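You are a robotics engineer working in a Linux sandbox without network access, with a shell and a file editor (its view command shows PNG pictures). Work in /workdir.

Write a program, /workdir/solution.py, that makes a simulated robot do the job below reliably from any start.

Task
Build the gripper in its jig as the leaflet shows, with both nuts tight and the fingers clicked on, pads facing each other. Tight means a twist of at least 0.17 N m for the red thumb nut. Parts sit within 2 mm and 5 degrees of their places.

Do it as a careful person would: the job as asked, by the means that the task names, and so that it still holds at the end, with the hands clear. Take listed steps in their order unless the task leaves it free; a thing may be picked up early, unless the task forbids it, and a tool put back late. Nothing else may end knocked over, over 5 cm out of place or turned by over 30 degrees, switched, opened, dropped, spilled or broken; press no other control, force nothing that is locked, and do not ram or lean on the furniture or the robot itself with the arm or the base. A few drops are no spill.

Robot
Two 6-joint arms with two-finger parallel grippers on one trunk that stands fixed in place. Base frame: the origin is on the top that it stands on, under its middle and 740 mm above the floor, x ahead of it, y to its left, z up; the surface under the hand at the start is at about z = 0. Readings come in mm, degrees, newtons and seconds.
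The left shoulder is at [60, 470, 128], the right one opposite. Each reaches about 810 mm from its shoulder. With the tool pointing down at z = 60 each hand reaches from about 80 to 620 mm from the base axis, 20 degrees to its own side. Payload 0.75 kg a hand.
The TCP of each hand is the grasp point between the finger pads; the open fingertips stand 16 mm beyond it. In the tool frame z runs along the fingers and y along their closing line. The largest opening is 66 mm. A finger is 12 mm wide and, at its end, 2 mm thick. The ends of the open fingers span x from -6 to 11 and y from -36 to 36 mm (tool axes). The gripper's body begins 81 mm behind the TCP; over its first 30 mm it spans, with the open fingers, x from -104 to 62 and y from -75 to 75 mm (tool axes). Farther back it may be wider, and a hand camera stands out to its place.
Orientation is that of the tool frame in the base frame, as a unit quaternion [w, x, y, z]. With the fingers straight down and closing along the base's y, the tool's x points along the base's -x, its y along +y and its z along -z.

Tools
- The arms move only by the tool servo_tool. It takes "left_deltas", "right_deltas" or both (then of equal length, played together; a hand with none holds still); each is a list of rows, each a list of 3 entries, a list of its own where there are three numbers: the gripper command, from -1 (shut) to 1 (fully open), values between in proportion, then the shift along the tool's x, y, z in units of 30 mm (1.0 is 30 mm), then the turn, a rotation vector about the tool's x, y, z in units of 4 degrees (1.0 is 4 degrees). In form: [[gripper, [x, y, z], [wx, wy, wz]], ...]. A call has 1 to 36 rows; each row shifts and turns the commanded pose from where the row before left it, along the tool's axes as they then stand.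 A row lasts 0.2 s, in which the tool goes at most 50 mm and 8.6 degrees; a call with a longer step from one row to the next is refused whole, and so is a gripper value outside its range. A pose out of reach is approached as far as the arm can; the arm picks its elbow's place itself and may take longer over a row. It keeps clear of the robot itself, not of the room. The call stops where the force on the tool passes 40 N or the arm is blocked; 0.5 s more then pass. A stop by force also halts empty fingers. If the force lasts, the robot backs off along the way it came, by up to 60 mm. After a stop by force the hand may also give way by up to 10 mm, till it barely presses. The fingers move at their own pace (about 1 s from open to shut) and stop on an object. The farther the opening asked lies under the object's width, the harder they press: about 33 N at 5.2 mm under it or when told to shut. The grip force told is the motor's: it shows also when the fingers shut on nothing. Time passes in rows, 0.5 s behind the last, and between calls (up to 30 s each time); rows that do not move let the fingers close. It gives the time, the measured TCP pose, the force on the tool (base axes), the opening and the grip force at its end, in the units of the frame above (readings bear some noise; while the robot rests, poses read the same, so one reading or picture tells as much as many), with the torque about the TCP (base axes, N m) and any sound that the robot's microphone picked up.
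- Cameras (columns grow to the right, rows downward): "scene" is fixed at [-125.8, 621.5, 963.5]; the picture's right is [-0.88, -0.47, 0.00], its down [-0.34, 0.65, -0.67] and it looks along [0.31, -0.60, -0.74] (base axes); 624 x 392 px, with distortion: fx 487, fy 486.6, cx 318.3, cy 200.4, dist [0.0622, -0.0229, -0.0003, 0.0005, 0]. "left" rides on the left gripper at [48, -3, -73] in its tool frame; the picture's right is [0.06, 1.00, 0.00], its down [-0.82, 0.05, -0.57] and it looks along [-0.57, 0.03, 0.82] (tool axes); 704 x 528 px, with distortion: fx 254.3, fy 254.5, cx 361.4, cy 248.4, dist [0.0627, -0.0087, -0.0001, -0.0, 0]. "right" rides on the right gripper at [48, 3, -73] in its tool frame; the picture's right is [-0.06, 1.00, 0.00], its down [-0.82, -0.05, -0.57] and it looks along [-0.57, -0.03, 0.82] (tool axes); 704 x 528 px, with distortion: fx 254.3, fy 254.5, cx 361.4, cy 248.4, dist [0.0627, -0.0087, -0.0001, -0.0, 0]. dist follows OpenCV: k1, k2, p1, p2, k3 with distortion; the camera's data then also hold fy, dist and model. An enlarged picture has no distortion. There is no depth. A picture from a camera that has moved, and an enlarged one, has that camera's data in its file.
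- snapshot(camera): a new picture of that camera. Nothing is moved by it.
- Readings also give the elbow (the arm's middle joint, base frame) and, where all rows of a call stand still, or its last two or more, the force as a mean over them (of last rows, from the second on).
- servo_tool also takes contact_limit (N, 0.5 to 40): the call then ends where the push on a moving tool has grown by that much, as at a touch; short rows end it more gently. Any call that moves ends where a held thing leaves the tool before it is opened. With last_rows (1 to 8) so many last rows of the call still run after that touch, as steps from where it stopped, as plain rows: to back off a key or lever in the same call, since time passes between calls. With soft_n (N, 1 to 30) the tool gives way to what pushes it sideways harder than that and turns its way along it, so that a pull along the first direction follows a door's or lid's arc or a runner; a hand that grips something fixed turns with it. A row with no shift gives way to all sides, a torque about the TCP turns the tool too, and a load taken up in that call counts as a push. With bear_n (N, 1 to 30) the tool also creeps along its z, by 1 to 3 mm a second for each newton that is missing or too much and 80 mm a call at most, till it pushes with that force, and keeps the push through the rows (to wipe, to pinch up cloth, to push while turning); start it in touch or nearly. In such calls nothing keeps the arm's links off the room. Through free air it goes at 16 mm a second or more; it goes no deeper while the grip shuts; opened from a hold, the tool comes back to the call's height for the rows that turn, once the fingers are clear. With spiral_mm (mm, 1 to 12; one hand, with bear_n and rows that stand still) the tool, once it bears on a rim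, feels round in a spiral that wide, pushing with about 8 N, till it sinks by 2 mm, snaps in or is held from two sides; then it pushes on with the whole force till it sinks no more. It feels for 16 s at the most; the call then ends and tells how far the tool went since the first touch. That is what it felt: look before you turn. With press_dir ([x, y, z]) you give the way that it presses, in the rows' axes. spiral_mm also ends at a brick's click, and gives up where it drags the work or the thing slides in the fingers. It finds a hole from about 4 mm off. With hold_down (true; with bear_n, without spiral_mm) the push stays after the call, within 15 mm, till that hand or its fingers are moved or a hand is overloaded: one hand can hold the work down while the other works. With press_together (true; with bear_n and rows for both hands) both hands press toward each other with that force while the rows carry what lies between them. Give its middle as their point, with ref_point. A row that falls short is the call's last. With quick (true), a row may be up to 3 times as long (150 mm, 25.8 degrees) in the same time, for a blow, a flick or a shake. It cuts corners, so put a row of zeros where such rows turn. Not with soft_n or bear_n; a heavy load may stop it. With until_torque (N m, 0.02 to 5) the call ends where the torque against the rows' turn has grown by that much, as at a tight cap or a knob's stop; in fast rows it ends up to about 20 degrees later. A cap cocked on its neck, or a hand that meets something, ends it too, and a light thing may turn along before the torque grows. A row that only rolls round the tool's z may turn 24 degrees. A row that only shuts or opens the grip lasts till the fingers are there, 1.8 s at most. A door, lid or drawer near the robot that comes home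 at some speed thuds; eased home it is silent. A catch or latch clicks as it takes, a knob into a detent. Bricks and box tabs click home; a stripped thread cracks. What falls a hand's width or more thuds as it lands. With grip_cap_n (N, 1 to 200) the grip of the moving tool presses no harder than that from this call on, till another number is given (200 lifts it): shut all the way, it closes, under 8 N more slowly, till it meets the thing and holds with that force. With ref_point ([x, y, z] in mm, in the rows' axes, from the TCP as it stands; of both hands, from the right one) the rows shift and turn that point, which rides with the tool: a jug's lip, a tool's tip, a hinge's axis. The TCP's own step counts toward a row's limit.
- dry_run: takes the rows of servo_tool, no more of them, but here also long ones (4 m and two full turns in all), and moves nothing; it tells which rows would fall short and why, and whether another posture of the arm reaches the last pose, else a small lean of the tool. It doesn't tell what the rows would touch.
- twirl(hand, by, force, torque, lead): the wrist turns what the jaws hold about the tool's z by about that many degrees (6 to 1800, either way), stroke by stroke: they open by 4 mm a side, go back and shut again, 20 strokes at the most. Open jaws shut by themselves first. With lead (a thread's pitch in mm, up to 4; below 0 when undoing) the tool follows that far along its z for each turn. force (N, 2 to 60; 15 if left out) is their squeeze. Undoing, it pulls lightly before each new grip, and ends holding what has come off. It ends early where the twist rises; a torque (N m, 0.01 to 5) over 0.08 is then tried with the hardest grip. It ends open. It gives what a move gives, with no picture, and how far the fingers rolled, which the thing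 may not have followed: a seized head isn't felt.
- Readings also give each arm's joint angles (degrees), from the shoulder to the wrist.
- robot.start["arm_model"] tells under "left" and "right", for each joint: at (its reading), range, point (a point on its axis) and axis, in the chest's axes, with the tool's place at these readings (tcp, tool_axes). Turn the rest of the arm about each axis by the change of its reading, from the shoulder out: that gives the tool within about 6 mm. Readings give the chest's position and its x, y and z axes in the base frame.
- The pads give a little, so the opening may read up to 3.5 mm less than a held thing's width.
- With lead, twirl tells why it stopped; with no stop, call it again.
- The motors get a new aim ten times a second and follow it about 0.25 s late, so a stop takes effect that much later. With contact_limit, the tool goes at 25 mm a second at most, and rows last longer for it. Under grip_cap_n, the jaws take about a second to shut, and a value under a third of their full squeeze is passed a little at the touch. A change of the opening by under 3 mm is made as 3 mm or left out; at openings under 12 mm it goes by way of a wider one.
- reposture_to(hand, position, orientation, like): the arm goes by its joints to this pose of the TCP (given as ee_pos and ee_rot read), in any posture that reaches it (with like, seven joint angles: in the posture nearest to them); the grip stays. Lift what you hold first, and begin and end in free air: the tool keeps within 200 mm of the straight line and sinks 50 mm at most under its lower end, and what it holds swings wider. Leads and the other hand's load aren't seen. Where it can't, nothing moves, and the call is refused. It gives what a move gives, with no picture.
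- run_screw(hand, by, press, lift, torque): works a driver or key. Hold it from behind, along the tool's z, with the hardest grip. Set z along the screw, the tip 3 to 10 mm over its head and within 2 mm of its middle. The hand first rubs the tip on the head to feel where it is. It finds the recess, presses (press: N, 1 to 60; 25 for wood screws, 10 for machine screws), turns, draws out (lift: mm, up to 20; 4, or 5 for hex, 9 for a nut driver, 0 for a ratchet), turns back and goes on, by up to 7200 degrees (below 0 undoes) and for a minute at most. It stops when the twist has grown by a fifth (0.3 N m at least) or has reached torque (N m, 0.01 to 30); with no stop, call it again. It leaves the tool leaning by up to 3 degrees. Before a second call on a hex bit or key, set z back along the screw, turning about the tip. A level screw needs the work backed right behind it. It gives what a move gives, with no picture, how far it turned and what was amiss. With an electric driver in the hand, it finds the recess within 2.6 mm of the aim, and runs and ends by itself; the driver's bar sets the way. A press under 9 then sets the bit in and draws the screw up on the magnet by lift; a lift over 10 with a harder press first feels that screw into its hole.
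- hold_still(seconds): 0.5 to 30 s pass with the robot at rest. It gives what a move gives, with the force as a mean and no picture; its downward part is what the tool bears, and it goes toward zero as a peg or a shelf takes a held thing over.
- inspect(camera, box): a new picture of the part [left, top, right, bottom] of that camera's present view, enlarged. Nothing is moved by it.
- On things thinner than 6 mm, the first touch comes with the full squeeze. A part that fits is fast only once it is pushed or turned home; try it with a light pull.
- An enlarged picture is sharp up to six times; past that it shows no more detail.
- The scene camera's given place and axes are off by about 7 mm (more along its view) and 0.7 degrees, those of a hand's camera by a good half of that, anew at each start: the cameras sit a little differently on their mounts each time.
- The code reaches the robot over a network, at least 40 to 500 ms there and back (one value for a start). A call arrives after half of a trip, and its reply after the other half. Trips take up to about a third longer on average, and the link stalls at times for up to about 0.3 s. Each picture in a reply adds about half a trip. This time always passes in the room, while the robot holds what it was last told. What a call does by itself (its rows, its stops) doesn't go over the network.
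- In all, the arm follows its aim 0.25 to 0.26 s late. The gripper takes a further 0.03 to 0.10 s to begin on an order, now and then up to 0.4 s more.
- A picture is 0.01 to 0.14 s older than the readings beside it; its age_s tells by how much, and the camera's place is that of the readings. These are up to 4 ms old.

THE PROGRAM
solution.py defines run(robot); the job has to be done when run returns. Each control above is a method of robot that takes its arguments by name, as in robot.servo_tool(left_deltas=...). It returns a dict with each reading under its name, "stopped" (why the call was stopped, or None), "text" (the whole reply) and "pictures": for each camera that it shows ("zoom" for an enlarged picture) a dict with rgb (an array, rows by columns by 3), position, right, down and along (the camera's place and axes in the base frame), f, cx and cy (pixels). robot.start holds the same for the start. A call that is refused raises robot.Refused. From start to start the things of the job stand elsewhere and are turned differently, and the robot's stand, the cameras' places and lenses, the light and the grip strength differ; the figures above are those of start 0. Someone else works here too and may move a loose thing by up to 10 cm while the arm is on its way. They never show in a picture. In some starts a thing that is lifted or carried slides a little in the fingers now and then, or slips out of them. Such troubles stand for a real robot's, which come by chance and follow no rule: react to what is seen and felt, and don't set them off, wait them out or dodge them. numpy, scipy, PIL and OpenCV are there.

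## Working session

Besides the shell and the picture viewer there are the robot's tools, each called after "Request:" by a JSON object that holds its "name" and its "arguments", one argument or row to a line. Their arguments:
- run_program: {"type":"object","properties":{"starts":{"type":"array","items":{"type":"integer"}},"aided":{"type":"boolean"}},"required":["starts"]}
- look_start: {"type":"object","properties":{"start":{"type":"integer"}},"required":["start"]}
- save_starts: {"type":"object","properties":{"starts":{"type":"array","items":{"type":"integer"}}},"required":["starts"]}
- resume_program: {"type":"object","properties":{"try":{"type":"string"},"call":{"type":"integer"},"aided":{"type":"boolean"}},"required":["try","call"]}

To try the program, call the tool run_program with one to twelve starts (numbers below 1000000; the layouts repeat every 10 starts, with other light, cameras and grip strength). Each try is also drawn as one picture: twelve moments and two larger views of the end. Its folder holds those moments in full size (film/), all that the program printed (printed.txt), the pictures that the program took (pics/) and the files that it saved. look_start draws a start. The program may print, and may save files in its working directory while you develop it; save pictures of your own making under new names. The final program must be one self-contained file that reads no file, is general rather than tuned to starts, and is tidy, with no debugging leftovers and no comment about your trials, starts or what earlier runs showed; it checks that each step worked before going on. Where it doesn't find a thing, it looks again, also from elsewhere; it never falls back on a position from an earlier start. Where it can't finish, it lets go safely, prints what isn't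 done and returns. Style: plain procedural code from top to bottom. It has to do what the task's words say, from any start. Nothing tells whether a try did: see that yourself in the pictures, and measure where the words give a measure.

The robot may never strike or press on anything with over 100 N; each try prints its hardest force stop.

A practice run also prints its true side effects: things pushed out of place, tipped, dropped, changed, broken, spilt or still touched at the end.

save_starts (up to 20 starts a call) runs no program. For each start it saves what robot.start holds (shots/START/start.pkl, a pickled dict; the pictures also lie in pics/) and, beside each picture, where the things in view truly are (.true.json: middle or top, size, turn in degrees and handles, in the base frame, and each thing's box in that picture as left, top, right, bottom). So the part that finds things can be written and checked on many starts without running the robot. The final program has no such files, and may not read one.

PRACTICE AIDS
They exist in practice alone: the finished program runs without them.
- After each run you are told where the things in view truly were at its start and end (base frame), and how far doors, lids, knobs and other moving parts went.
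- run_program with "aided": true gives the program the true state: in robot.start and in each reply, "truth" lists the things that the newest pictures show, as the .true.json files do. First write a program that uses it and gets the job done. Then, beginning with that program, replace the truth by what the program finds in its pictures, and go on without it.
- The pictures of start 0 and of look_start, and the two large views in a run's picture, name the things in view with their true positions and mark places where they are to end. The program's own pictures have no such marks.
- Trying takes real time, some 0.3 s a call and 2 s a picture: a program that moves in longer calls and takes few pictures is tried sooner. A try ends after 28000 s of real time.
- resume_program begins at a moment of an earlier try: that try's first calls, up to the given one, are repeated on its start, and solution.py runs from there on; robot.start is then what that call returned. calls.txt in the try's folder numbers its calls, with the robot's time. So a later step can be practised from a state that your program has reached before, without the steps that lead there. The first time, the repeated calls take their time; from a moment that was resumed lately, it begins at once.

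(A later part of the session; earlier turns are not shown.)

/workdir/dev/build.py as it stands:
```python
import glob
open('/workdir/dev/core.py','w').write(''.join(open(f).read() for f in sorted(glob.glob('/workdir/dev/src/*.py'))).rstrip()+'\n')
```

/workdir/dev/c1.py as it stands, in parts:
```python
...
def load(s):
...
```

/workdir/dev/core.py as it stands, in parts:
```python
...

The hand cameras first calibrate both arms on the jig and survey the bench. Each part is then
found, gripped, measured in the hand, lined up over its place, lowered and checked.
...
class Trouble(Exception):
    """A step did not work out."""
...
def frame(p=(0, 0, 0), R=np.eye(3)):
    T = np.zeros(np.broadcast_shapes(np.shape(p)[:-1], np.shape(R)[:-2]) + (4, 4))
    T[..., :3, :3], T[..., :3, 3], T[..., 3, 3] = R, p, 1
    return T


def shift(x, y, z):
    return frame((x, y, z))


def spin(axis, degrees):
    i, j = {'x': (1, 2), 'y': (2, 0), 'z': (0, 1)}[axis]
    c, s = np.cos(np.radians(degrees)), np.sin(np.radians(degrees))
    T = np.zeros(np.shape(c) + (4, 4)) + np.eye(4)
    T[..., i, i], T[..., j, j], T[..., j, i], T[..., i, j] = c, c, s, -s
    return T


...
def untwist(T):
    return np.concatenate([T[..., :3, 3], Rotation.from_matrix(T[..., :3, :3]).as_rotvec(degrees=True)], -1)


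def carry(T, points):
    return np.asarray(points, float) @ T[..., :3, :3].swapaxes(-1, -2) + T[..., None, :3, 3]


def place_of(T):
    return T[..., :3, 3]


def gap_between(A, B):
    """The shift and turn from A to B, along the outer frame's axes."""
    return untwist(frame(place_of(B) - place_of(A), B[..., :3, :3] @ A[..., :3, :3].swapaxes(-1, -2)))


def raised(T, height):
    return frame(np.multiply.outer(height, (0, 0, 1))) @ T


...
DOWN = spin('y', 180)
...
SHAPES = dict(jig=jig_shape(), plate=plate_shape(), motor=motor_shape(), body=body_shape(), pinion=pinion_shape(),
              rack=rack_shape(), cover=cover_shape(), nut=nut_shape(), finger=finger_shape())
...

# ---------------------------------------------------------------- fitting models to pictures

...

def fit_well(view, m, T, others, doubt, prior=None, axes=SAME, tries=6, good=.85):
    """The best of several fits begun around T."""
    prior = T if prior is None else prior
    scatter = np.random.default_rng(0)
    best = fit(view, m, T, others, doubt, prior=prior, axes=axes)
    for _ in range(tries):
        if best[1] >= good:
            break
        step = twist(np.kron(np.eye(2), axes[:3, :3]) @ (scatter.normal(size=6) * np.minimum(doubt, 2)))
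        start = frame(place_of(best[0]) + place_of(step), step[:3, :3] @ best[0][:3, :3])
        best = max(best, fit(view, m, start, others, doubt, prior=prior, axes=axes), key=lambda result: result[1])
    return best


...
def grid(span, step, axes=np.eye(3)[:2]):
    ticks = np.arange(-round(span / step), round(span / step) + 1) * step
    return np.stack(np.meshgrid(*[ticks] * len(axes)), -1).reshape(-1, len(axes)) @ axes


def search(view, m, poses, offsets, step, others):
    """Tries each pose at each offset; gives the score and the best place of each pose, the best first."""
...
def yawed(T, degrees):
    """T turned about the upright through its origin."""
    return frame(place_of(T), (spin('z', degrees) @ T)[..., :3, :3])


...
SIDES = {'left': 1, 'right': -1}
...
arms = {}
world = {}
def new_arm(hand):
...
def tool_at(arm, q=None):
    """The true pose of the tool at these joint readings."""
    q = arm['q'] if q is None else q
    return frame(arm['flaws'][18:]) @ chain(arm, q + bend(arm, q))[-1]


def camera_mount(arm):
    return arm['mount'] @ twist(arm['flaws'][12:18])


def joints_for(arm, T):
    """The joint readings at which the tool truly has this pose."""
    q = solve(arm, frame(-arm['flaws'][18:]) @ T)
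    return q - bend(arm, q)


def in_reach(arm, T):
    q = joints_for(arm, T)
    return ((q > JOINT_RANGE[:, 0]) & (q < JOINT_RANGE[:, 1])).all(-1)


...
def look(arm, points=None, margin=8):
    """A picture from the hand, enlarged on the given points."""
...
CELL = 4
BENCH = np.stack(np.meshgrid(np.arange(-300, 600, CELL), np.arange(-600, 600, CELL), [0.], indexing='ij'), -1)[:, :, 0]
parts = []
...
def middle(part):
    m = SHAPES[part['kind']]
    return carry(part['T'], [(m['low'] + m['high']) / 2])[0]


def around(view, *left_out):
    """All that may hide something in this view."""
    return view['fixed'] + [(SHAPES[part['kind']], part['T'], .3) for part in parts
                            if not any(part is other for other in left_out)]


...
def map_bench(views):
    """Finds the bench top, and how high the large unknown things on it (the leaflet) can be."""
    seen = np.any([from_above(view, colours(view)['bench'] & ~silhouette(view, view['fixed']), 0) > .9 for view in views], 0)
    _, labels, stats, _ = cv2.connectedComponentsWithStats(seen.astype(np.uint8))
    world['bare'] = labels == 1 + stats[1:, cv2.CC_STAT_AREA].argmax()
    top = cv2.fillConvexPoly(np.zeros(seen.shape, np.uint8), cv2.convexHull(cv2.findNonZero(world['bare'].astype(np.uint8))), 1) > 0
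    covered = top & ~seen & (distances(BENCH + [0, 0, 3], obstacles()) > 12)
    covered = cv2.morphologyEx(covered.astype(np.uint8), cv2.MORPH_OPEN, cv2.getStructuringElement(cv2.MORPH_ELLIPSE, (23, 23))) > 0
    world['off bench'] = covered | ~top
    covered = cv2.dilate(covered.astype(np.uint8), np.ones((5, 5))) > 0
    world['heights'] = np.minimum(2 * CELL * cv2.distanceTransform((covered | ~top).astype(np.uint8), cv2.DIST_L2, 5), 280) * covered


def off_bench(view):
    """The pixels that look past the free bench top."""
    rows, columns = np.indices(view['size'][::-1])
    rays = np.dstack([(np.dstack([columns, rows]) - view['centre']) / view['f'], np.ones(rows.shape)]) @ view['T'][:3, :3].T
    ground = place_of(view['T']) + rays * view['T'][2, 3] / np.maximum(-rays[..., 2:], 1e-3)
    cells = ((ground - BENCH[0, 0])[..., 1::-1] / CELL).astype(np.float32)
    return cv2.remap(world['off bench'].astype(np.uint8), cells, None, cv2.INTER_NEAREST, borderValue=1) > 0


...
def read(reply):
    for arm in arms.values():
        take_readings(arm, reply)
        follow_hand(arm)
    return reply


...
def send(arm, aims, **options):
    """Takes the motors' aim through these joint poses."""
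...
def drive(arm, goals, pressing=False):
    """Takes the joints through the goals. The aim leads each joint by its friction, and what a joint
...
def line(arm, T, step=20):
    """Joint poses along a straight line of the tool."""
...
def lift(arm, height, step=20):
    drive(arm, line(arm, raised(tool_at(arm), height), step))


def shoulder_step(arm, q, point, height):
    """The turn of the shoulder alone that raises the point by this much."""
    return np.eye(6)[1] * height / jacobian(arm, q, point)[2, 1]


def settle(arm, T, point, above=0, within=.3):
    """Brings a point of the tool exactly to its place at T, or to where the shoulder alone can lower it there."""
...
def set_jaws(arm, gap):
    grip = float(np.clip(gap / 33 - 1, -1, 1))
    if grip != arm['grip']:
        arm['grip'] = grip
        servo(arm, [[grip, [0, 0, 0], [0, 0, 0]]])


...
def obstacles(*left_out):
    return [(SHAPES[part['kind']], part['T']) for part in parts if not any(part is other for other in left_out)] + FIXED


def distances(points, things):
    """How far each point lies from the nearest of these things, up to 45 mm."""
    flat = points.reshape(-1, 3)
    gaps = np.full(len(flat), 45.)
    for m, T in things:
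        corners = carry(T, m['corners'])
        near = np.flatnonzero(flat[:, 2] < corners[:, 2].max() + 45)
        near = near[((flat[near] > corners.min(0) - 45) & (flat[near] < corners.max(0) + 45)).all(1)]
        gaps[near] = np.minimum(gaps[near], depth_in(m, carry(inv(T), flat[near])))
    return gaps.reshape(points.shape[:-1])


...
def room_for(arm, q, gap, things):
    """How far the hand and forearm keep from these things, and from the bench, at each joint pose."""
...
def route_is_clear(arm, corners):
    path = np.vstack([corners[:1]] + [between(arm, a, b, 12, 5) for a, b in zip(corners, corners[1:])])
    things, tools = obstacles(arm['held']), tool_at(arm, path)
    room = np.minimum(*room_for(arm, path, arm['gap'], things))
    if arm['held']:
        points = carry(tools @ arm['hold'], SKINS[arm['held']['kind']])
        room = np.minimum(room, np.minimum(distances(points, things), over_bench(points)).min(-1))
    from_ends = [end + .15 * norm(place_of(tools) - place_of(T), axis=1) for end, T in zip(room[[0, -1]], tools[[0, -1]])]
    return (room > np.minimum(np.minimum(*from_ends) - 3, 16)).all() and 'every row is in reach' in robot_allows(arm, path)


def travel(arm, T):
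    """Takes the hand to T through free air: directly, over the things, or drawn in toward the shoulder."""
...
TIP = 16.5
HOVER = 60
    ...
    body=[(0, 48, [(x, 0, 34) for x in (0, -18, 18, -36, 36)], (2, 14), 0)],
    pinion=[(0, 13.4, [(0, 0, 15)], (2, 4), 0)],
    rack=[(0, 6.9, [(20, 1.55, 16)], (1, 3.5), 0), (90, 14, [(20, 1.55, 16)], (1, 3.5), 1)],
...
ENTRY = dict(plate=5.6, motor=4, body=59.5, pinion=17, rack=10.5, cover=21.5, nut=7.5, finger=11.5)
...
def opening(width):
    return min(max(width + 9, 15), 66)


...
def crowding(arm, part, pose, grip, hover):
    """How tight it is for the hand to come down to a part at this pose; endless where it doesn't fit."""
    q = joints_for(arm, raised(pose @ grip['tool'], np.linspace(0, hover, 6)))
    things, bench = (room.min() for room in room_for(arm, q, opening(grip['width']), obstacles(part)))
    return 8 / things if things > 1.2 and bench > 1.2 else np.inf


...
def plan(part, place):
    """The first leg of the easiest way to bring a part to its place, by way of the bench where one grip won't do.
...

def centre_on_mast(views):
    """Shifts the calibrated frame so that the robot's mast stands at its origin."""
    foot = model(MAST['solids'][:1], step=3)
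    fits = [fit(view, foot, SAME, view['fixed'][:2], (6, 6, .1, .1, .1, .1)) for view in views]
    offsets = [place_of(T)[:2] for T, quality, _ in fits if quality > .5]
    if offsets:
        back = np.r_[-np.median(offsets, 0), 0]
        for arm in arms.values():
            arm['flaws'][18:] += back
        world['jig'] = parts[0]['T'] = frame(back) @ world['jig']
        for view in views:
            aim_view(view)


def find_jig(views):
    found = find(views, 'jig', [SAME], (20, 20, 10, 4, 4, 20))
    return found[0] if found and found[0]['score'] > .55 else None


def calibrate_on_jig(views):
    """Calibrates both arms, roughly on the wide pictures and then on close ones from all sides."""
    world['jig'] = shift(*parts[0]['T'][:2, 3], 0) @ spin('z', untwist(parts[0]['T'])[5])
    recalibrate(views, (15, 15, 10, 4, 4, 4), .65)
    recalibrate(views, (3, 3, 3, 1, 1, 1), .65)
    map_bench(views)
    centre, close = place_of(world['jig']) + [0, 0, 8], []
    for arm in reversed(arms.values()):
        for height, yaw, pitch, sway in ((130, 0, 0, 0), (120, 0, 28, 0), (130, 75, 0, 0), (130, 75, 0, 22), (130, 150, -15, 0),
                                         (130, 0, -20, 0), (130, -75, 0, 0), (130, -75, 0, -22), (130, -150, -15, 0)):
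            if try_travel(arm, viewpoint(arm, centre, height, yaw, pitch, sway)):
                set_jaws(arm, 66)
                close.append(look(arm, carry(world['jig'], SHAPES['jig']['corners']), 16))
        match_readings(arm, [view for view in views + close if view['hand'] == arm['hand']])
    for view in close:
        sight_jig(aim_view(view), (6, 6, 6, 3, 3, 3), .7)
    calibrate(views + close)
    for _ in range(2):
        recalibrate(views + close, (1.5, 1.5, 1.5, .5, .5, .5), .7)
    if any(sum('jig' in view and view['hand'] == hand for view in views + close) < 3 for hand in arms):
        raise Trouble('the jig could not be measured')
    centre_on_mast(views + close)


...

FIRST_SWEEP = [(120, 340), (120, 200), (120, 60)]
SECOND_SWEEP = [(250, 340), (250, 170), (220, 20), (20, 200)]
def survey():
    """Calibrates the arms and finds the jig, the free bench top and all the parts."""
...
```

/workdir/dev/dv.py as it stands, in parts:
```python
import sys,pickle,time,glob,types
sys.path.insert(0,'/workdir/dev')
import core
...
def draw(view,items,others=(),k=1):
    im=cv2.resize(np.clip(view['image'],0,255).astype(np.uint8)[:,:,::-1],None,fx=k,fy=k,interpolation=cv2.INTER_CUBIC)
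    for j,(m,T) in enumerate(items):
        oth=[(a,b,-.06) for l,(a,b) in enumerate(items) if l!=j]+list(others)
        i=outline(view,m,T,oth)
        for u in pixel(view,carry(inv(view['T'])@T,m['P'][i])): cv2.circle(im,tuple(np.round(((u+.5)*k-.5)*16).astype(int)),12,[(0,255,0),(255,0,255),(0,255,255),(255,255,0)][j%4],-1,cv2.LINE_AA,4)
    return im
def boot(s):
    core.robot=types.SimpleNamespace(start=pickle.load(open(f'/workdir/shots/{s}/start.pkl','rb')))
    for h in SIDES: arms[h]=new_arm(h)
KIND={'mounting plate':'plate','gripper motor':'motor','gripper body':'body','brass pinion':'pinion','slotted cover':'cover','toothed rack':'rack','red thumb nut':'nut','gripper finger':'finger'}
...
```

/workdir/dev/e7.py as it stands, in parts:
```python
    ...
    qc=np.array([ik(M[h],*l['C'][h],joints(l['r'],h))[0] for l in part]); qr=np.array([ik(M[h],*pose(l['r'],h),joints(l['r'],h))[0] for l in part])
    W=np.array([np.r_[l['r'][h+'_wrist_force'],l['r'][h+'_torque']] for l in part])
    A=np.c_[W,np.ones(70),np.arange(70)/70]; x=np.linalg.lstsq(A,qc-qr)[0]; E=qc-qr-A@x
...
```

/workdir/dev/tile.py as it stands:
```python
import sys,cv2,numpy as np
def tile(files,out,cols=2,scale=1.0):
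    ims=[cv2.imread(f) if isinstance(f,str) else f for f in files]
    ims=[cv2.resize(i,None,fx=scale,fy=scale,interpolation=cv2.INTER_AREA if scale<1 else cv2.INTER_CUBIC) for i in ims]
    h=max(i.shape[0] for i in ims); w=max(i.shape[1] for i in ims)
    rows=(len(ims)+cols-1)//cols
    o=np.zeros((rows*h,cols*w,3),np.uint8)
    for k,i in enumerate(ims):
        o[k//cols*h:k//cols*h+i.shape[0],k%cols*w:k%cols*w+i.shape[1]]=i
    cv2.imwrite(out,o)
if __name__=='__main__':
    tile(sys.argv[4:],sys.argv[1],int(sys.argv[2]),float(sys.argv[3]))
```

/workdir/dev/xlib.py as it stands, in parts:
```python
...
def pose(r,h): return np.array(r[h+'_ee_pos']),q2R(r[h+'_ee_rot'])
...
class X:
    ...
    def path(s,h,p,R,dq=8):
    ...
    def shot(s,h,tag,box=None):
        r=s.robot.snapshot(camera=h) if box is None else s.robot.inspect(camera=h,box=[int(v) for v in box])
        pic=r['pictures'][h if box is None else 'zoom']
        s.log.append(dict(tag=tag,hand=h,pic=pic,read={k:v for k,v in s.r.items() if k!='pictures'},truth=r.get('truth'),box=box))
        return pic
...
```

View /workdir/v/a.png

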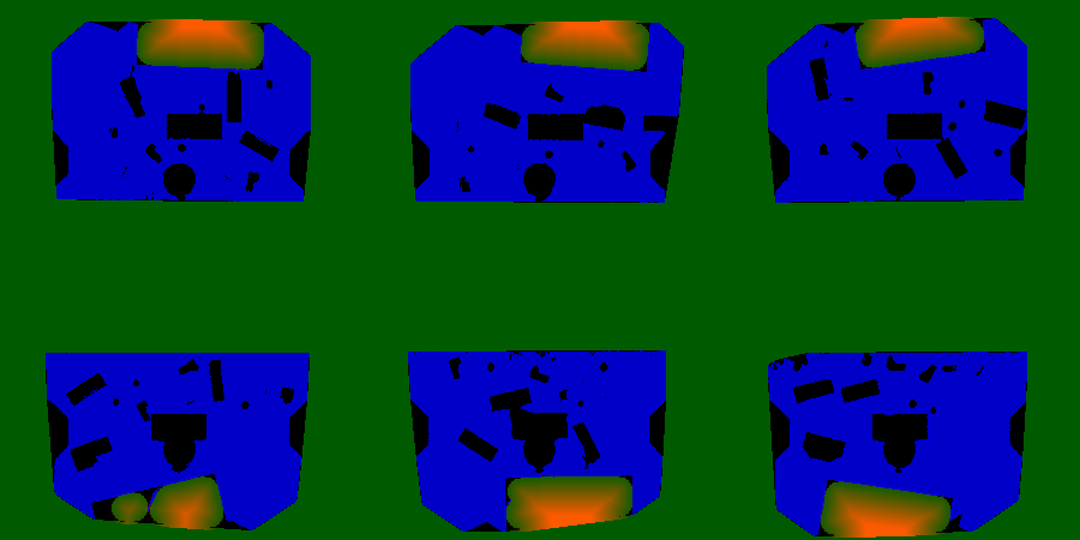

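```bash
cd /workdir/dev; python - <<'EOF'
p='/workdir/dev/src/f_find.py'; s=open(p).read()
a=s.index("    covered = top & ~seen"); b=s.index("def off_bench")
s=s[:a]+'''    unknown = (~seen & (distances(BENCH + [0, 0, 3], obstacles()) > 12)).astype(np.uint8)
    large = cv2.morphologyEx(unknown, cv2.MORPH_OPEN, cv2.getStructuringElement(cv2.MORPH_ELLIPSE, (25, 25)))
    world['off bench'] = (large > 0) | ~top
    large = cv2.dilate(large, np.ones((5, 5)))
    world['heights'] = np.minimum(2 * CELL * cv2.distanceTransform(large, cv2.DIST_L2, 5), 280) * leaflet_side(top, large)


def leaflet_side(top, large):
    """The large unknown patches that stand on the bench top, as against the floor around it."""
    inner = cv2.morphologyEx(top * large, cv2.MORPH_OPEN, np.ones((11, 11)))
    return cv2.dilate(inner, np.ones((21, 21))) * large


'''+s[b:]
open(p,'w').write(s)
p='/workdir/dev/src/i_survey.py'; s=open(p).read()
a=s.index("def centre_on_mast"); b=s.index("def find_jig")
s=s[:a]+s[b:]
s=s.replace("    centre_on_mast(views + close)\n","").replace("FIRST_SWEEP = [(120, 340), (120, 200), (120, 60)]","FIRST_SWEEP = [(190, 400), (100, 300), (150, 180), (120, 60)]")
open(p,'w').write(s)
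p='/workdir/dev/src/h_plan.py'; s=open(p).read()
s=s.replace("[(0, 0, 15)], (2, 4), 0)","[(0, 0, 15)], (2, 2.9), 0)")
open(p,'w').write(s)
EOF
cat > src/j_handle.py <<'EOF'


# ---------------------------------------------------------------- picking and placing

class Lost(Trouble):
    """A part is not where it was thought to be."""


def forget(part):
    parts[:] = [other for other in parts if other is not part]
    for arm in arms.values():
        if arm['held'] is part:
            arm['held'] = None
    world['last seen'] = middle(part) * [1, 1, 0]


def measure(arm, part, doubt, span=0):
    """Looks closely at a part that is not held; gives its pose and how well that fits."""
    m, T = SHAPES[part['kind']], part['T']
    view = look(arm, carry(T, m['corners']), 6 + span)
    others = around(view, part)
    starts = search(view, m, yawed(T, np.arange(-6, 7, 3)), grid(span, 1), 1, others) if span else []
    return fit_well(view, m, starts[0][1] if starts else T, others, doubt, prior=T)[:2]


def see_hold(arm):
    """Measures how the part sits in the hand; gives how far it had shifted."""
    part = arm['held']
    m, before = SHAPES[part['kind']], part['T']
    view = look(arm, carry(before, m['corners']), 5)
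    before, others = part['T'], around(view, part)
    T, quality, _ = fit_well(view, m, before, others, (1.5, .6, 1.5, 1, 3, 1), axes=view['tool'], good=.8)
    if quality < .65:
        pivot = view['tool'] @ shift(0, 0, 10)
        turned_poses = pivot @ spin('y', np.arange(-30, 31, 5)) @ inv(pivot) @ before
        for _, start in search(view, m, turned_poses, grid(12, 1, view['tool'][:3, [0, 2]].T), 1, others)[:3]:
            T, quality, _ = max((T, quality, _), fit_well(view, m, start, others, (3, .6, 3, 1.5, 6, 1.5), axes=view['tool'], tries=2),
                                key=lambda result: result[1])
    if quality < .5:
        raise Trouble(f'the {part["kind"]} is not seen in the hand')
    arm['hold'], part['T'] = inv(view['tool']) @ T, T
    return norm(carry(T, m['corners']) - carry(before, m['corners']), axis=1).max()


def still_gripping(arm):
    return arm['held'] and arm['width'] - 4.5 < arm['gap'] < arm['width'] + 2.5


def pick(arm, part, grip):
    """Grips a part from above and lifts it."""
    tip = (0, 0, TIP - 5)
    travel(arm, raised(part['T'] @ grip['tool'], HOVER))
    set_jaws(arm, 66)
    T, quality = measure(arm, part, (8, 8, 1.5, .7, .7, 8), 10)
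    if quality < .6:
        forget(part)
        raise Lost(f'the {part["kind"]} is not where it was')
    part['T'] = T
    if not (in_reach(arm, T @ grip['tool']) and crowding(arm, part, T, grip, HOVER) < np.inf):
        raise Trouble(f'the {part["kind"]} needs another grip')
    set_jaws(arm, opening(grip['width']) + 4)
    drive(arm, line(arm, raised(T @ grip['tool'], HOVER - 10)))
    set_jaws(arm, opening(grip['width']))
    drive(arm, line(arm, raised(T @ grip['tool'], 12), 12))
    T, quality = measure(arm, part, (2, 2, 1, .5, .5, 2))
    if quality < .5:
        lift(arm, HOVER)
        raise Trouble(f'the {part["kind"]} has shifted')
    part['T'] = T
    settle(arm, T @ grip['tool'], tip, within=.6)
    set_jaws(arm, 0)
    arm.update(held=part, width=grip['width'], hold=inv(tool_at(arm)) @ T)
    arm['hold'][1, 3] = inv(grip['tool'])[1, 3]
    if not still_gripping(arm):
        let_go(arm)
        raise Trouble(f'the jaws missed the {part["kind"]}')
    lift(arm, 8, 4)
    lift(arm, HOVER - 8)
    see_hold(arm)


def let_go(arm, height=HOVER):
    arm['held'] = None
    set_jaws(arm, opening(arm['width']))
    lift(arm, height, 12)


def line_up(arm, pose, above, within):
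    """Holds the part just over this pose, measuring it in the hand till it stays put."""
    for _ in range(4):
        settle(arm, pose @ inv(arm['hold']), carry(arm['hold'], [foot_of(arm['held']['kind'], pose)])[0], above, within)
        if see_hold(arm) < 1.5 * within:
            return


def foot_of(kind, pose):
    """The point of the part that lies lowest under its middle at this pose."""
    corners = carry(pose, SHAPES[kind]['corners'])
    return carry(inv(pose), [[*(corners.min(0) + corners.max(0))[:2] / 2, corners[:, 2].min()]])[0]


def height_over(arm, pose):
    foot = [foot_of(arm['held']['kind'], pose)]
    return (carry(arm['held']['T'], foot) - carry(pose, foot))[0, 2]


def lower(arm, pose, below):
    """Lowers the held part toward this pose and a little beyond, the first few mm by the shoulder alone."""
    foot = carry(arm['hold'], [foot_of(arm['held']['kind'], pose)])[0]
    drive(arm, [arm['q'] + shoulder_step(arm, arm['q'], foot, -t) for t in np.linspace(0, height_over(arm, pose) + below, 4)[1:]], True)


def relax(arm):
    send(arm, [arm['q']])


def set_down(arm, pose):
    """Sets the held part on the bench."""
    travel(arm, raised(pose @ inv(arm['hold']), HOVER - 15))
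    see_hold(arm)
    drive(arm, line(arm, raised(pose @ inv(arm['hold']), 6), 12))
    line_up(arm, pose, 4, 1)
    lower(arm, pose, 2.5)
    relax(arm)
    part = arm['held']
    let_go(arm)
    part['T'] = pose


def insert(arm, place):
    """Lowers the held part into its place."""
    part = arm['held']
    entry = ENTRY[part['kind']]
    travel(arm, raised(place @ inv(arm['hold']), entry + 20))
    see_hold(arm)
    drive(arm, line(arm, raised(place @ inv(arm['hold']), entry + 5), 8))
    for x, y in ((0, 0), (0, 0), (.7, 0), (-.7, 0), (0, .7), (0, -.7)):
        mouth = raised(place, entry) @ shift(x, y, 0)
        line_up(arm, mouth, 3.5, .25)
        lower(arm, mouth, 4)
        drive(arm, line(arm, raised(place @ inv(arm['hold']), max(entry - 12, -4)), 4), True)
        if height_over(arm, place) < max(entry - 7, 1.6):
            break
        relax(arm)
        drive(arm, line(arm, raised(place @ inv(arm['hold']), entry + 5), 8))
    else:
        raise Trouble(f'the {part["kind"]} does not go in')
    drive(arm, line(arm, raised(place @ inv(arm['hold']), -5), 5), True)
    relax(arm)
EOF
cat > src/k_run.py <<'EOF'


# ---------------------------------------------------------------- the job

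def fitted(kind):
    return [part for part in parts if part['fitted'] and part['kind'] == kind]


def place_for(kind, end):
    """Where a part belongs; end tells which of a pair it is."""
    on, offset = dict(plate=('jig', shift(0, 0, 8)), motor=('plate', shift(0, 0, 8.5)), body=('plate', shift(0, 0, 12.5)),
                      pinion=('body', shift(0, 0, 34)), rack=('body', shift(0, 15, 34)), cover=('body', shift(0, 0, 44.5)),
                      nut=('cover', shift(53, 0, 7.5)), finger=('body', shift(20, 0, 54.5)))[kind]
    return world['jig'] @ shift(0, 0, dict(jig=0, plate=8, body=20.5, cover=65)[on]) @ spin('z', 180 * end) @ offset


def fit_part(kind, end):
    place = place_for(kind, end)
    for _ in range(4):
        loose = [part for part in parts if part['kind'] == kind and not part['fitted']]
        part = min(loose, key=lambda part: norm(middle(part) - place_of(place)))
        arm, grip, part['T'], target, last = plan(part, place)
        pick(arm, part, grip)
        if last:
            insert(arm, target)
            let_go(arm)
            part['fitted'] = True
            part['T'], quality = measure(arm, dict(part, T=target), (2, 2, 2, 1, 1, 2))
            return
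        set_down(arm, target)


STEPS = [('plate', 0), ('motor', 0), ('body', 0), ('pinion', 0), ('rack', 0), ('rack', 1), ('cover', 0), ('nut', 0), ('nut', 1),
         ('finger', 0), ('finger', 1)]


def run(given_robot):
    global robot
    robot = given_robot
    for hand in SIDES:
        arms[hand] = new_arm(hand)
    survey()
    for kind, end in STEPS:
        fit_part(kind, end)
EOF
python - <<'EOF'
p='/workdir/dev/src/k_run.py'; s=open(p).read()
s=s.replace("            part['T'], quality = measure(arm, dict(part, T=target), (2, 2, 2, 1, 1, 2))","            part['T'] = target\n            part['T'], quality = measure(arm, part, (2, 2, 2, 1, 1, 2))")
open(p,'w').write(s)
EOF
cat > harness.py <<'EOF'
"""dev only: logs what core does"""
import sys,os,time,pickle,traceback,functools
os.environ['OPENBLAS_NUM_THREADS']='1'
sys.path.insert(0,'/workdir/dev')
import numpy as np, cv2
cv2.setNumThreads(1)
import core
from core import *
from dv import draw, KIND
np.set_printoptions(precision=2,suppress=True,linewidth=200)
S=dict(n=0,t=0,depth=0,truth=None,pic=0,reply=None,verbose=1)
OUT=[None]
def log(*a):
    print('%d %.0fs'%(S['n'],S['t']),' '*S['depth']+' '.join(str(x) for x in a),file=OUT[0],flush=True)
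class Proxy:
    def __init__(s,r): s.r=r; s.start=r.start; s.Refused=r.Refused
    def __getattr__(s,name):
        f=getattr(s.r,name)
        def g(*a,**k):
            S['n']+=1
            r=f(*a,**k); S['t']=r.get('time_s',S['t'])
            if r.get('truth') and 'pictures' in r and r['pictures']: S['truth']=r['truth']
            if name not in('dry_run','inspect','snapshot'):
                S['reply']=r
                extra=[l for l in r['text'].split('\n') if l.strip() and not l.startswith(('left_','right_','chest','time_s'))]
                if extra or r['stopped']: log('   !',name,r['stopped'],extra)
            elif name=='dry_run' and 'every row is in reach' not in r['text']: log('   dry:',r['text'][:200].replace('\n',' '))
            return r
        return g
def P(T): return np.round(untwist(T),1).tolist()
def rel(T): return np.round(untwist(inv(world['jig'])@T),2).tolist()
def truth_of(part):
    c=middle(part); L=[t for t in S['truth'] or [] if KIND.get(t['name'])==part['kind']]
    if not L: return ''
    t=min(L,key=lambda t:norm(c-t['centre'])); return 'est-truth %s yaw %s tilt %s'%((c-t['centre']).round(1),t['yaw'],t['tilt'])
def wrap(name,before=None,after=None):
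    f=getattr(core,name)
    @functools.wraps(f)
    def g(*a,**k):
        if before: log(name,before(*a,**k))
        S['depth']+=1; t=time.process_time()
        try: r=f(*a,**k)
        except Trouble as e:
            if before or after: log(name,'TROUBLE',e)
            raise
        finally: S['depth']-=1
        if after:
            x=after(r,*a,**k)
            if x is not None: log(name,'->',x,('cpu %.0f'%(time.process_time()-t) if time.process_time()-t>3 else ''))
        return r
    setattr(core,name,g)
def save_fit(r,view,m,T,others,doubt,**k):
    if S['depth']==0 or m is SHAPES['jig'] and S.get('nojig'): return
    S['pic']+=1; os.makedirs('fits',exist_ok=True); kind=([n for n,x in SHAPES.items() if x is m]+['x'])[0]
    im=draw(view,[(m,r[0])],others); cv2.putText(im,'%d %s %.2f'%(S['n'],kind,r[1]),(5,20),0,.7,(0,0,255),2)
    cv2.imwrite('fits/%04d_%s.jpg'%(S['n'],kind),im); S['q']=r[1]
    v={a:b for a,b in view.items() if a not in('edges','colours','above','fixed')}; v['image']=cv2.imencode('.png',view['image'].round().astype(np.uint8))[1]
    S['lastfit']=(r[1],gap_between(k.get('prior',T) if k.get('prior') is not None else T,r[0]))
    pickle.dump(dict(view=v,kind=kind,T0=T,T=r[0],q=r[1],doubt=doubt,k=k,parts=[(p['kind'],p['T']) for p in parts],mount=camera_mount(arms[view['hand']])),open('fits/%04d_%s.pkl'%(S['n'],kind),'wb'))
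def lf(): return 'q %.2f d %s'%(S['lastfit'][0],S['lastfit'][1].round(1).tolist())
def force(arm): return np.round(S['reply'][arm['hand']+'_wrist_force']).tolist()
def checkpoint(tag):
    slim=lambda p:{k:v for k,v in p.items() if k!='view'}
    ps=[slim(p) for p in parts]; A={h:dict(a,held=None if not a['held'] else [i for i,p in enumerate(parts) if p is a['held']][0]) for h,a in arms.items()}
    pickle.dump(dict(arms=A,world=dict(world),parts=ps,n=S['n']),open('ck_%s.pkl'%tag,'wb')); log('CHECKPOINT',tag,S['n'])
def restore(path):
    d=pickle.load(open(path,'rb')); parts[:]=d['parts']; world.update(d['world']); arms.update(d['arms']); S['n']=d['n']
    for a in arms.values(): a['held']=None if a['held'] is None else parts[a['held']]
def install(robot):
    OUT[0]=open('out.txt','w'); core.robot=Proxy(robot); core.print=lambda *a:log('PRINT',*a)
    wrap('fit_well',None,save_fit)
    wrap('calibrate',None,lambda r,V:'jig %s n %s rms %s'%(P(world['jig']),[sum('jig' in v and v['hand']==h for v in V) for h in arms],np.array([gap_between(world['jig'],v['T']@v['jig']) for v in V if 'jig' in v]).std(0)))
    wrap('calibrate_on_jig',None,lambda r,V:[a['flaws'].round(1).tolist() for a in arms.values()])
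    wrap('confirm',lambda p:(p['kind'],middle(p).round().tolist(),round(p['score'],2)),lambda r,p:r and round(r['score'],2))
    wrap('seek',None,lambda r,*a:'%s %s %.2f %s'%(r['kind'],middle(r).round().tolist(),r['score'],truth_of(r)))
    wrap('plan',None,lambda r,p,pl:'%s %s grip %s w %.1f c %.1f lean %.0f/%.0f last %s to %s'%(p['kind'],r[0]['hand'],P(r[1]['tool']@shift(0,0,16.5)),r[1]['width'],r[1]['cost'],*[np.degrees(np.arccos(-(T@r[1]['tool'])[2,2].clip(-1,1))) for T in r[2:4]],r[4],P(r[3])))
    wrap('measure',None,lambda r,a,p,*x,**k:lf()+' '+truth_of(dict(p,T=r[0]))+(' rel %s'%rel(r[0]) if p['fitted'] else ''))
    wrap('see_hold',None,lambda r,a:'%.2f '%r+lf()+' gap %.1f '%a['gap']+truth_of(a['held']))
    def s0(a,T,pt,above=0,within=.3): S['n0']=S['n']; return None
    f=core.settle
    def settle2(a,T,pt,above=0,within=.3):
        n=S['n']; f(a,T,pt,above,within); log('settle',S['n']-n,gap_between(T@frame(pt),tool_at(a)@frame(pt)).round(2).tolist())
    core.settle=settle2
    f2=core.drive
    def drive2(a,goals,pressing=False,*x,**k):
        r=f2(a,goals,pressing,*x,**k)
        if pressing: log('press: short by',gap_between(tool_at(a,goals[-1]),tool_at(a)).round(1).tolist(),'F',force(a),'rel',rel(a['held']['T']) if a['held'] else '')
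        return r
    core.drive=drive2
    for n in ('pick','insert','set_down'): wrap(n,lambda *a:'')
def guarded(f):
    try: f()
    except BaseException: log(traceback.format_exc())
    log('END cpu %.0f'%time.process_time())
EOF
python build.py; cat > ../solution.py <<'EOF'
import sys; sys.path.insert(0,'/workdir/dev')
from harness import *
def main():
    for hand in SIDES: arms[hand]=new_arm(hand)
    core.survey(); checkpoint('survey')
    for i,(kind,end) in enumerate(STEPS[:3]):
        core.fit_part(kind,end); checkpoint(str(i))
def run(robot):
    install(robot); guarded(main)
EOF
python -c "import core"
```

```text
(no output)
```

Request:
{"name": "run_program", "arguments": {
  "starts": [0,5],
  "aided": true
}}

```text
start 0: the program ran to its end; ended at 0 s after 0 calls; force stops 0; side effects: none; picture: runs/012_start0/film.png
truly, at the start (base frame, mm): mounting plate middle [264.0, 153.0, 36.0], turned 24.0 degrees; gripper motor middle [152.0, 218.0, 28.0], turned 4.0 degrees; gripper body middle [258.0, -181.0, 22.0], turned 180.0 degrees; brass pinion middle [104.0, -9.0, 10.0], turned -82.0 degrees; slotted cover middle [113.0, -267.0, 4.0], turned -120.0 degrees; toothed rack middle [20.0, 181.0, 16.0], turned -27.0 degrees; toothed rack middle [6.0, -165.0, 16.0], turned 57.0 degrees; red thumb nut middle [313.0, -299.0, 7.0], turned -98.0 degrees; gripper finger middle [-8.0, -246.0, 6.0], turned 170.0 degrees; red thumb nut middle [238.0, -75.0, 7.0], turned -178.0 degrees; gripper finger middle [85.0, 80.0, 6.0], turned -131.0 degrees; gripper leaflet middle [468.0, -69.0, 133.0], turned -92.0 degrees
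truly, at the end (base frame, mm): mounting plate middle [264.0, 153.0, 36.0], turned 24.0 degrees; gripper motor middle [152.0, 218.0, 28.0], turned 4.0 degrees; gripper body middle [258.0, -181.0, 22.0], turned 180.0 degrees; brass pinion middle [104.0, -9.0, 10.0], turned -82.0 degrees; slotted cover middle [113.0, -267.0, 4.0], turned -120.0 degrees; toothed rack middle [20.0, 181.0, 16.0], turned -27.0 degrees; toothed rack middle [6.0, -165.0, 16.0], turned 57.0 degrees; red thumb nut middle [313.0, -299.0, 7.0], turned -98.0 degrees; gripper finger middle [-8.0, -246.0, 6.0], turned 170.0 degrees; red thumb nut middle [238.0, -75.0, 7.0], turned -178.0 degrees; gripper finger middle [85.0, 80.0, 6.0], turned -131.0 degrees; gripper leaflet middle [468.0, -69.0, 133.0], turned -92.0 degrees

start 5: the program ran to its end; ended at 0 s after 0 calls; force stops 0; side effects: none; picture: runs/012_start5/film.png
truly, at the start (base frame, mm): mounting plate middle [20.0, -154.0, 36.0], turned 26.0 degrees; gripper motor middle [172.0, -80.0, 28.0], turned 7.0 degrees; gripper body middle [160.0, 97.0, 22.0], turned -77.0 degrees; brass pinion middle [266.0, -214.0, 10.0], turned -84.0 degrees; slotted cover middle [11.0, 205.0, 4.0], turned -123.0 degrees; toothed rack middle [218.0, -146.0, 16.0], turned 156.0 degrees; toothed rack middle [170.0, -217.0, 16.0], turned -153.0 degrees; red thumb nut middle [145.0, -136.0, 7.0], turned -176.0 degrees; gripper finger middle [261.0, 275.0, 6.0], turned -164.0 degrees; red thumb nut middle [265.0, 162.0, 7.0], turned -179.0 degrees; gripper finger middle [241.0, -3.0, 6.0], turned -109.0 degrees
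truly, at the end (base frame, mm): mounting plate middle [20.0, -154.0, 36.0], turned 26.0 degrees; gripper motor middle [172.0, -80.0, 28.0], turned 7.0 degrees; gripper body middle [160.0, 97.0, 22.0], turned -77.0 degrees; brass pinion middle [266.0, -214.0, 10.0], turned -84.0 degrees; slotted cover middle [11.0, 205.0, 4.0], turned -123.0 degrees; toothed rack middle [218.0, -146.0, 16.0], turned 156.0 degrees; toothed rack middle [170.0, -217.0, 16.0], turned -153.0 degrees; red thumb nut middle [145.0, -136.0, 7.0], turned -176.0 degrees; gripper finger middle [261.0, 275.0, 6.0], turned -164.0 degrees; red thumb nut middle [265.0, 162.0, 7.0], turned -179.0 degrees; gripper finger middle [241.0, -3.0, 6.0], turned -109.0 degrees
```

```bash
cd /workdir; cat runs/012_start0/out.txt | tail -20
```

```text
0 0s Traceback (most recent call last):
  File "/workdir/dev/harness.py", line 92, in guarded
    try: f()
         ~^^
  File "solution.py", line 5, in main
    core.survey(); checkpoint('survey')
    ~~~~~~~~~~~^^
  File "/workdir/dev/core.py", line 1204, in survey
    raise Trouble('the jig is nowhere to be seen')
core.Trouble: the jig is nowhere to be seen

0 0s END cpu 7
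```

```bash
cd /workdir/dev; sed -i 's/gaps = np.full(len(flat), 45.)/gaps = np.full(len(flat), 99.)/; s/"""How far each point lies from the nearest of these things, up to 45 mm."""/"""How far each point lies from the nearest of these things; 99 where none is near."""/' src/g_move.py; python build.py; wc -l src/*.py core.py; cat > c6.py <<'EOF'
from dv import *
boot(0); world['heights']=np.zeros(BENCH.shape[:2])
for a in arms.values():
  for x,y in FIRST_SWEEP+SECOND_SWEEP:
    T=shift(x, y * a['side'], 240) @ spin('z', -90 * a['side']) @ DOWN
    print(joints_for(a,T),in_reach(a,T),room_for(a,joints_for(a,T),66,obstacles(None)))
EOF
python c6.py
```

```text
    72 src/a_frames.py
   155 src/b_shapes.py
   145 src/c_vision.py
    95 src/d_arm.py
    79 src/e_look.py
   168 src/f_find.py
   191 src/g_move.py
   172 src/h_plan.py
   135 src/i_survey.py
   149 src/j_handle.py
    45 src/k_run.py
  1406 core.py
  2812 total
[-28.3  -29.16 110.59  -0.    98.57  61.7 ] True (np.float64(64.0), np.float64(223.50000000000003))
[-76.76 -23.85 107.72  -0.    96.13  13.24] True (np.float64(64.0), np.float64(223.49999999999997))
[-72.76   0.68  88.18  -0.    91.14  17.24] True (np.float64(64.0), np.float64(223.50000000000009))
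[-81.67  22.22  62.3   -0.    95.48   8.33] True (np.float64(64.0), np.float64(223.49999999999997))
[-34.38 -13.13 100.47  -0.    92.66  55.62] True (np.float64(64.0), np.float64(223.49999999999997))
[-57.65  10.41  77.5   -0.    92.09  32.35] True (np.float64(64.0), np.float64(223.49999999999986))
[-70.43  37.33  39.45  -0.   103.22  19.57] True (np.float64(64.0), np.float64(223.49999999999991))
[-98.43  -5.07  93.71   0.    91.36  -8.43] True (np.float64(64.0), np.float64(223.50000000000003))
[ 28.3  -29.15 110.62   0.    98.54 -61.7 ] True (np.float64(64.0), np.float64(223.50000000000003))
[ 76.76 -23.84 107.74   0.    96.1  -13.24] True (np.float64(64.0), np.float64(223.49999999999997))
[ 72.76   0.69  88.2    0.    91.11 -17.24] True (np.float64(64.0), np.float64(223.49999999999997))
[81.67 22.23 62.32  0.   95.45 -8.33] True (np.float64(64.0), np.float64(223.50000000000003))
[ 34.38 -13.13 100.49   0.    92.63 -55.62] True (np.float64(64.0), np.float64(223.50000000000003))
[ 57.65  10.41  77.52   0.    92.07 -32.35] True (np.float64(64.0), np.float64(223.50000000000006))
[ 70.43  37.33  39.49   0.   103.19 -19.57] True (np.float64(64.0), np.float64(223.50000000000003))
[98.43 -5.06 93.73 -0.   91.33  8.43] True (np.float64(64.0), np.float64(223.50000000000003))
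```

Request:
{"name": "run_program", "arguments": {
  "starts": [0],
  "aided": true
}}

```text
start 0: the program ran to its end; ended at 200 s after 133 calls; force stops 0; side effects: none; picture: runs/013_start0/film.png
truly, at the start (base frame, mm): mounting plate middle [264.0, 153.0, 36.0], turned 24.0 degrees; gripper motor middle [152.0, 218.0, 28.0], turned 4.0 degrees; gripper body middle [258.0, -181.0, 22.0], turned 180.0 degrees; brass pinion middle [104.0, -9.0, 10.0], turned -82.0 degrees; slotted cover middle [113.0, -267.0, 4.0], turned -120.0 degrees; toothed rack middle [20.0, 181.0, 16.0], turned -27.0 degrees; toothed rack middle [6.0, -165.0, 16.0], turned 57.0 degrees; red thumb nut middle [313.0, -299.0, 7.0], turned -98.0 degrees; gripper finger middle [-8.0, -246.0, 6.0], turned 170.0 degrees; red thumb nut middle [238.0, -75.0, 7.0], turned -178.0 degrees; gripper finger middle [85.0, 80.0, 6.0], turned -131.0 degrees; gripper leaflet middle [468.0, -69.0, 133.0], turned -92.0 degrees
truly, at the end (base frame, mm): mounting plate middle [264.0, 153.0, 36.0], turned 24.0 degrees; gripper motor middle [152.0, 218.0, 28.0], turned 4.0 degrees; gripper body middle [258.0, -181.0, 22.0], turned 180.0 degrees; brass pinion middle [104.0, -9.0, 10.0], turned -82.0 degrees; slotted cover middle [113.0, -267.0, 4.0], turned -120.0 degrees; toothed rack middle [20.0, 181.0, 16.0], turned -27.0 degrees; toothed rack middle [6.0, -165.0, 16.0], turned 57.0 degrees; red thumb nut middle [313.0, -299.0, 7.0], turned -98.0 degrees; gripper finger middle [-8.0, -246.0, 6.0], turned 170.0 degrees; red thumb nut middle [238.0, -75.0, 7.0], turned -178.0 degrees; gripper finger middle [85.0, 80.0, 6.0], turned -131.0 degrees; yellow plug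 middle [166.0, 555.0, 7.0], turned -90.0 degrees; gripper leaflet middle [468.0, -69.0, 133.0], turned -92.0 degrees
```

```bash
cd /workdir; cat runs/013_start0/out.txt | cut -c1-260 | tail -70
```

```text
28 29s  calibrate -> jig [177.2, -47.1, 0.0, 0.0, 0.0, 89.6] n [4, 2] rms [0.1  0.06 0.34 0.15 0.13 0.06] 
30 45s     ! servo_tool None ["right joints allow a turn about the tool's z of: [170.0, -170.0]"]
31 47s     ! servo_tool None ["right joints allow a turn about the tool's z of: [170.0, -170.0]"]
34 50s     ! servo_tool None ["right joints allow a turn about the tool's z of: [240.0, -100.0]"]
37 53s     ! servo_tool None ["right joints allow a turn about the tool's z of: [230.0, -110.0]"]
40 57s     ! servo_tool None ["right joints allow a turn about the tool's z of: [320.0, -20.0]"]
43 62s     ! servo_tool None ["right joints allow a turn about the tool's z of: [170.0, -170.0]"]
46 66s     ! servo_tool None ["right joints allow a turn about the tool's z of: [100.0, -250.0]"]
49 68s     ! servo_tool None ["right joints allow a turn about the tool's z of: [110.0, -230.0]"]
52 73s     ! servo_tool None ["right joints allow a turn about the tool's z of: [10.0, -330.0]"]
55 77s     ! servo_tool None ["right joints allow a turn about the tool's z of: [170.0, -170.0]"]
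57 82s     ! servo_tool None ["left joints allow a turn about the tool's z of: [170.0, -170.0]"]
58 84s     ! servo_tool None ["left joints allow a turn about the tool's z of: [170.0, -170.0]"]
61 88s     ! servo_tool None ["left joints allow a turn about the tool's z of: [250.0, -100.0]"]
64 90s     ! servo_tool None ["left joints allow a turn about the tool's z of: [240.0, -110.0]"]
67 94s     ! servo_tool None ["left joints allow a turn about the tool's z of: [170.0, -170.0]"]
70 98s     ! servo_tool None ["left joints allow a turn about the tool's z of: [100.0, -240.0]"]
73 100s     ! servo_tool None ["left joints allow a turn about the tool's z of: [110.0, -240.0]"]
74 100s  calibrate -> jig [176.1, -49.7, 0.0, 0.0, 0.0, 89.5] n [10, 10] rms [0.21 0.34 0.52 0.2  0.22 0.11] 
74 100s  calibrate -> jig [176.2, -49.7, 0.0, 0.0, 0.0, 89.6] n [10, 10] rms [0.18 0.15 0.21 0.1  0.13 0.04] 
74 100s  calibrate -> jig [176.2, -49.7, 0.0, 0.0, 0.0, 89.6] n [10, 10] rms [0.18 0.16 0.2  0.1  0.13 0.04] 
74 100s calibrate_on_jig -> [[-0.8, -0.1, -0.5, 0.8, -0.5, 0.6, 0.0, 0.0, 0.0, -0.0, 0.0, -0.0, -0.3, 1.7, 5.2, 0.2, 0.1, 0.1, -0.0, 0.7, -0.3], [-1.2, -0.5, 0.2, 2.0, 0.5, -2.0, 0.0, 0.0, 0.0, -0.0, 0.0, 0.0, 1.2, -2.3, -3.0, -0.1, -0.3, -0.4, 0.0, -0.7, -0.0
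74 100s seek -> body [257.0, -182.0, 22.0] 0.94 est-truth [-0.5 -0.5 -0.1] yaw 180.0 tilt 0 cpu 3
74 100s seek -> plate [267.0, 154.0, 36.0] 0.77 est-truth [3.  0.9 0.2] yaw 24.0 tilt 0 cpu 4
74 100s seek -> cover [112.0, -266.0, 3.0] 0.78 est-truth [-1.1  0.6 -0.8] yaw -120.0 tilt 0 cpu 4
74 100s seek -> finger [88.0, 81.0, 6.0] 0.88 est-truth [ 2.6  1.1 -0. ] yaw -131.0 tilt 103 
74 100s seek -> finger [-8.0, -245.0, 6.0] 0.85 est-truth [-0.1  0.9 -0. ] yaw 170.0 tilt 103 
74 100s seek -> motor [155.0, 219.0, 27.0] 0.92 est-truth [ 2.9  1.2 -0.6] yaw 4.0 tilt 0 
74 100s  confirm ('pinion', [107.0, -9.0, 10.0], np.float64(0.73))
76 135s      ! servo_tool None ["left joints allow a turn about the tool's z of: [170.0, -170.0]"]
78 139s      ! servo_tool None ["right joints allow a turn about the tool's z of: [170.0, -170.0]"]
81 144s     ! servo_tool None ["right joints allow a turn about the tool's z of: [170.0, -170.0]"]
83 147s     ! servo_tool None ["left joints allow a turn about the tool's z of: [120.0, -230.0]"]
84 149s     ! servo_tool None ["left joints allow a turn about the tool's z of: [120.0, -230.0]"]
87 152s     ! servo_tool None ["left joints allow a turn about the tool's z of: [140.0, -200.0]"]
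90 154s     ! servo_tool None ["left joints allow a turn about the tool's z of: [150.0, -190.0]"]
93 158s     ! servo_tool None ["left joints allow a turn about the tool's z of: [180.0, -160.0]"]
96 161s     ! servo_tool None ["left joints allow a turn about the tool's z of: [110.0, -230.0]"]
99 164s     ! servo_tool None ["left joints allow a turn about the tool's z of: [160.0, -180.0]"]
102 167s     ! servo_tool None ["left joints allow a turn about the tool's z of: [150.0, -190.0]"]
105 170s     ! servo_tool None ["left joints allow a turn about the tool's z of: [160.0, -180.0]"]
108 174s     ! servo_tool None ["left joints allow a turn about the tool's z of: [170.0, -170.0]"]
110 177s     ! servo_tool None ["right joints allow a turn about the tool's z of: [230.0, -120.0]"]
111 179s     ! servo_tool None ["right joints allow a turn about the tool's z of: [230.0, -120.0]"]
114 181s     ! servo_tool None ["right joints allow a turn about the tool's z of: [200.0, -140.0]"]
117 184s     ! servo_tool None ["right joints allow a turn about the tool's z of: [190.0, -150.0]"]
120 188s     ! servo_tool None ["right joints allow a turn about the tool's z of: [160.0, -180.0]"]
123 191s     ! servo_tool None ["right joints allow a turn about the tool's z of: [230.0, -110.0]"]
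126 194s     ! servo_tool None ["right joints allow a turn about the tool's z of: [180.0, -160.0]"]
129 197s     ! servo_tool None ["right joints allow a turn about the tool's z of: [190.0, -160.0]"]
132 199s     ! servo_tool None ["right joints allow a turn about the tool's z of: [180.0, -160.0]"]
133 199s  seek TROUBLE a pinion is nowhere to be seen
133 199s Traceback (most recent call last):
  File "/workdir/dev/harness.py", line 92, in guarded
    try: f()
         ~^^
  File "solution.py", line 5, in main
    core.survey(); checkpoint('survey')
    ~~~~~~~~~~~^^
  File "/workdir/dev/core.py", line 1210, in survey
    seek(kind, views, rests_of(kind)[:1])
    ~~~~^^^^^^^^^^^^^^^^^^^^^^^^^^^^^^^^^
  File "/workdir/dev/harness.py", line 42, in g
    try: r=f(*a,**k)
           ~^^^^^^^^
  File "/workdir/dev/core.py", line 1191, in seek
    raise Trouble(f'a {kind} is nowhere to be seen')
core.Trouble: a pinion is nowhere to be seen

133 199s END cpu 58
```

```bash
cd /workdir; ls runs/013_start0/pics | tr '\n' ' ' | cut -c1-1500; sed -i "s/and not l.startswith(('left_','right_','chest','time_s'))/and not l.startswith(('left_','right_','chest','time_s','left joints allow','right joints allow'))/" dev/harness.py; grep -n inspect runs/013_start0/calls.txt | sed -n 24,28p
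```

```text
000_left.json 000_left.png 000_right.json 000_right.png 000_scene.json 000_scene.png 005_zoom.json 005_zoom.png 008_zoom.json 008_zoom.png 011_zoom.json 011_zoom.png 015_zoom.json 015_zoom.png 022_zoom.json 022_zoom.png 025_zoom.json 025_zoom.png 029_zoom.json 029_zoom.png 032_zoom.json 032_zoom.png 037_zoom.json 037_zoom.png 041_zoom.json 041_zoom.png 044_zoom.json 044_zoom.png 048_zoom.json 048_zoom.png 052_zoom.json 052_zoom.png 055_zoom.json 055_zoom.png 059_zoom.json 059_zoom.png 062_zoom.json 062_zoom.png 070_zoom.json 070_zoom.png 073_zoom.json 073_zoom.png 077_zoom.json 077_zoom.png 080_zoom.json 080_zoom.png 084_zoom.json 084_zoom.png 087_zoom.json 087_zoom.png 094_zoom.json 094_zoom.png 101_zoom.json 101_zoom.png 104_zoom.json 104_zoom.png 107_zoom.json 107_zoom.png 111_zoom.json 111_zoom.png 114_zoom.json 114_zoom.png 117_zoom.json 117_zoom.png 121_zoom.json 121_zoom.png 124_zoom.json 124_zoom.png 131_zoom.json 131_zoom.png 134_zoom.json 134_zoom.png 137_zoom.json 137_zoom.png 141_zoom.json 141_zoom.png 144_zoom.json 144_zoom.png 147_zoom.json 147_zoom.png 150_zoom.json 150_zoom.png 154_zoom.json 154_zoom.png 
85:85 149.1 s inspect
88:88 151.7 s inspect
91:91 154.4 s inspect
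94:94 158.1 s inspect
97:97 161.5 s inspect
```

```bash
cd /workdir; python dev/tile.py v/a.png 3 .6 runs/013_start0/pics/{005,008,011,015,094,101}_zoom.png; head -12 runs/013_start0/calls.txt; sed -n 72,86p runs/013_start0/calls.txt
```

```text
1 0.2 s dry_run
2 4.0 s servo_tool
3 5.6 s servo_tool
4 5.7 s inspect
5 5.9 s dry_run
6 7.9 s servo_tool
7 8.0 s inspect
8 8.2 s dry_run
9 10.2 s servo_tool
10 10.3 s inspect
11 10.5 s dry_run
12 12.5 s servo_tool
72 97.8 s dry_run
73 99.8 s servo_tool
74 99.9 s inspect
75 130.0 s dry_run
76 134.9 s servo_tool
77 135.0 s dry_run
78 139.4 s servo_tool
79 139.5 s inspect
80 140.0 s dry_run
81 144.2 s servo_tool
82 144.4 s dry_run
83 147.4 s servo_tool
84 149.0 s servo_tool
85 149.1 s inspect
86 149.4 s dry_run
```

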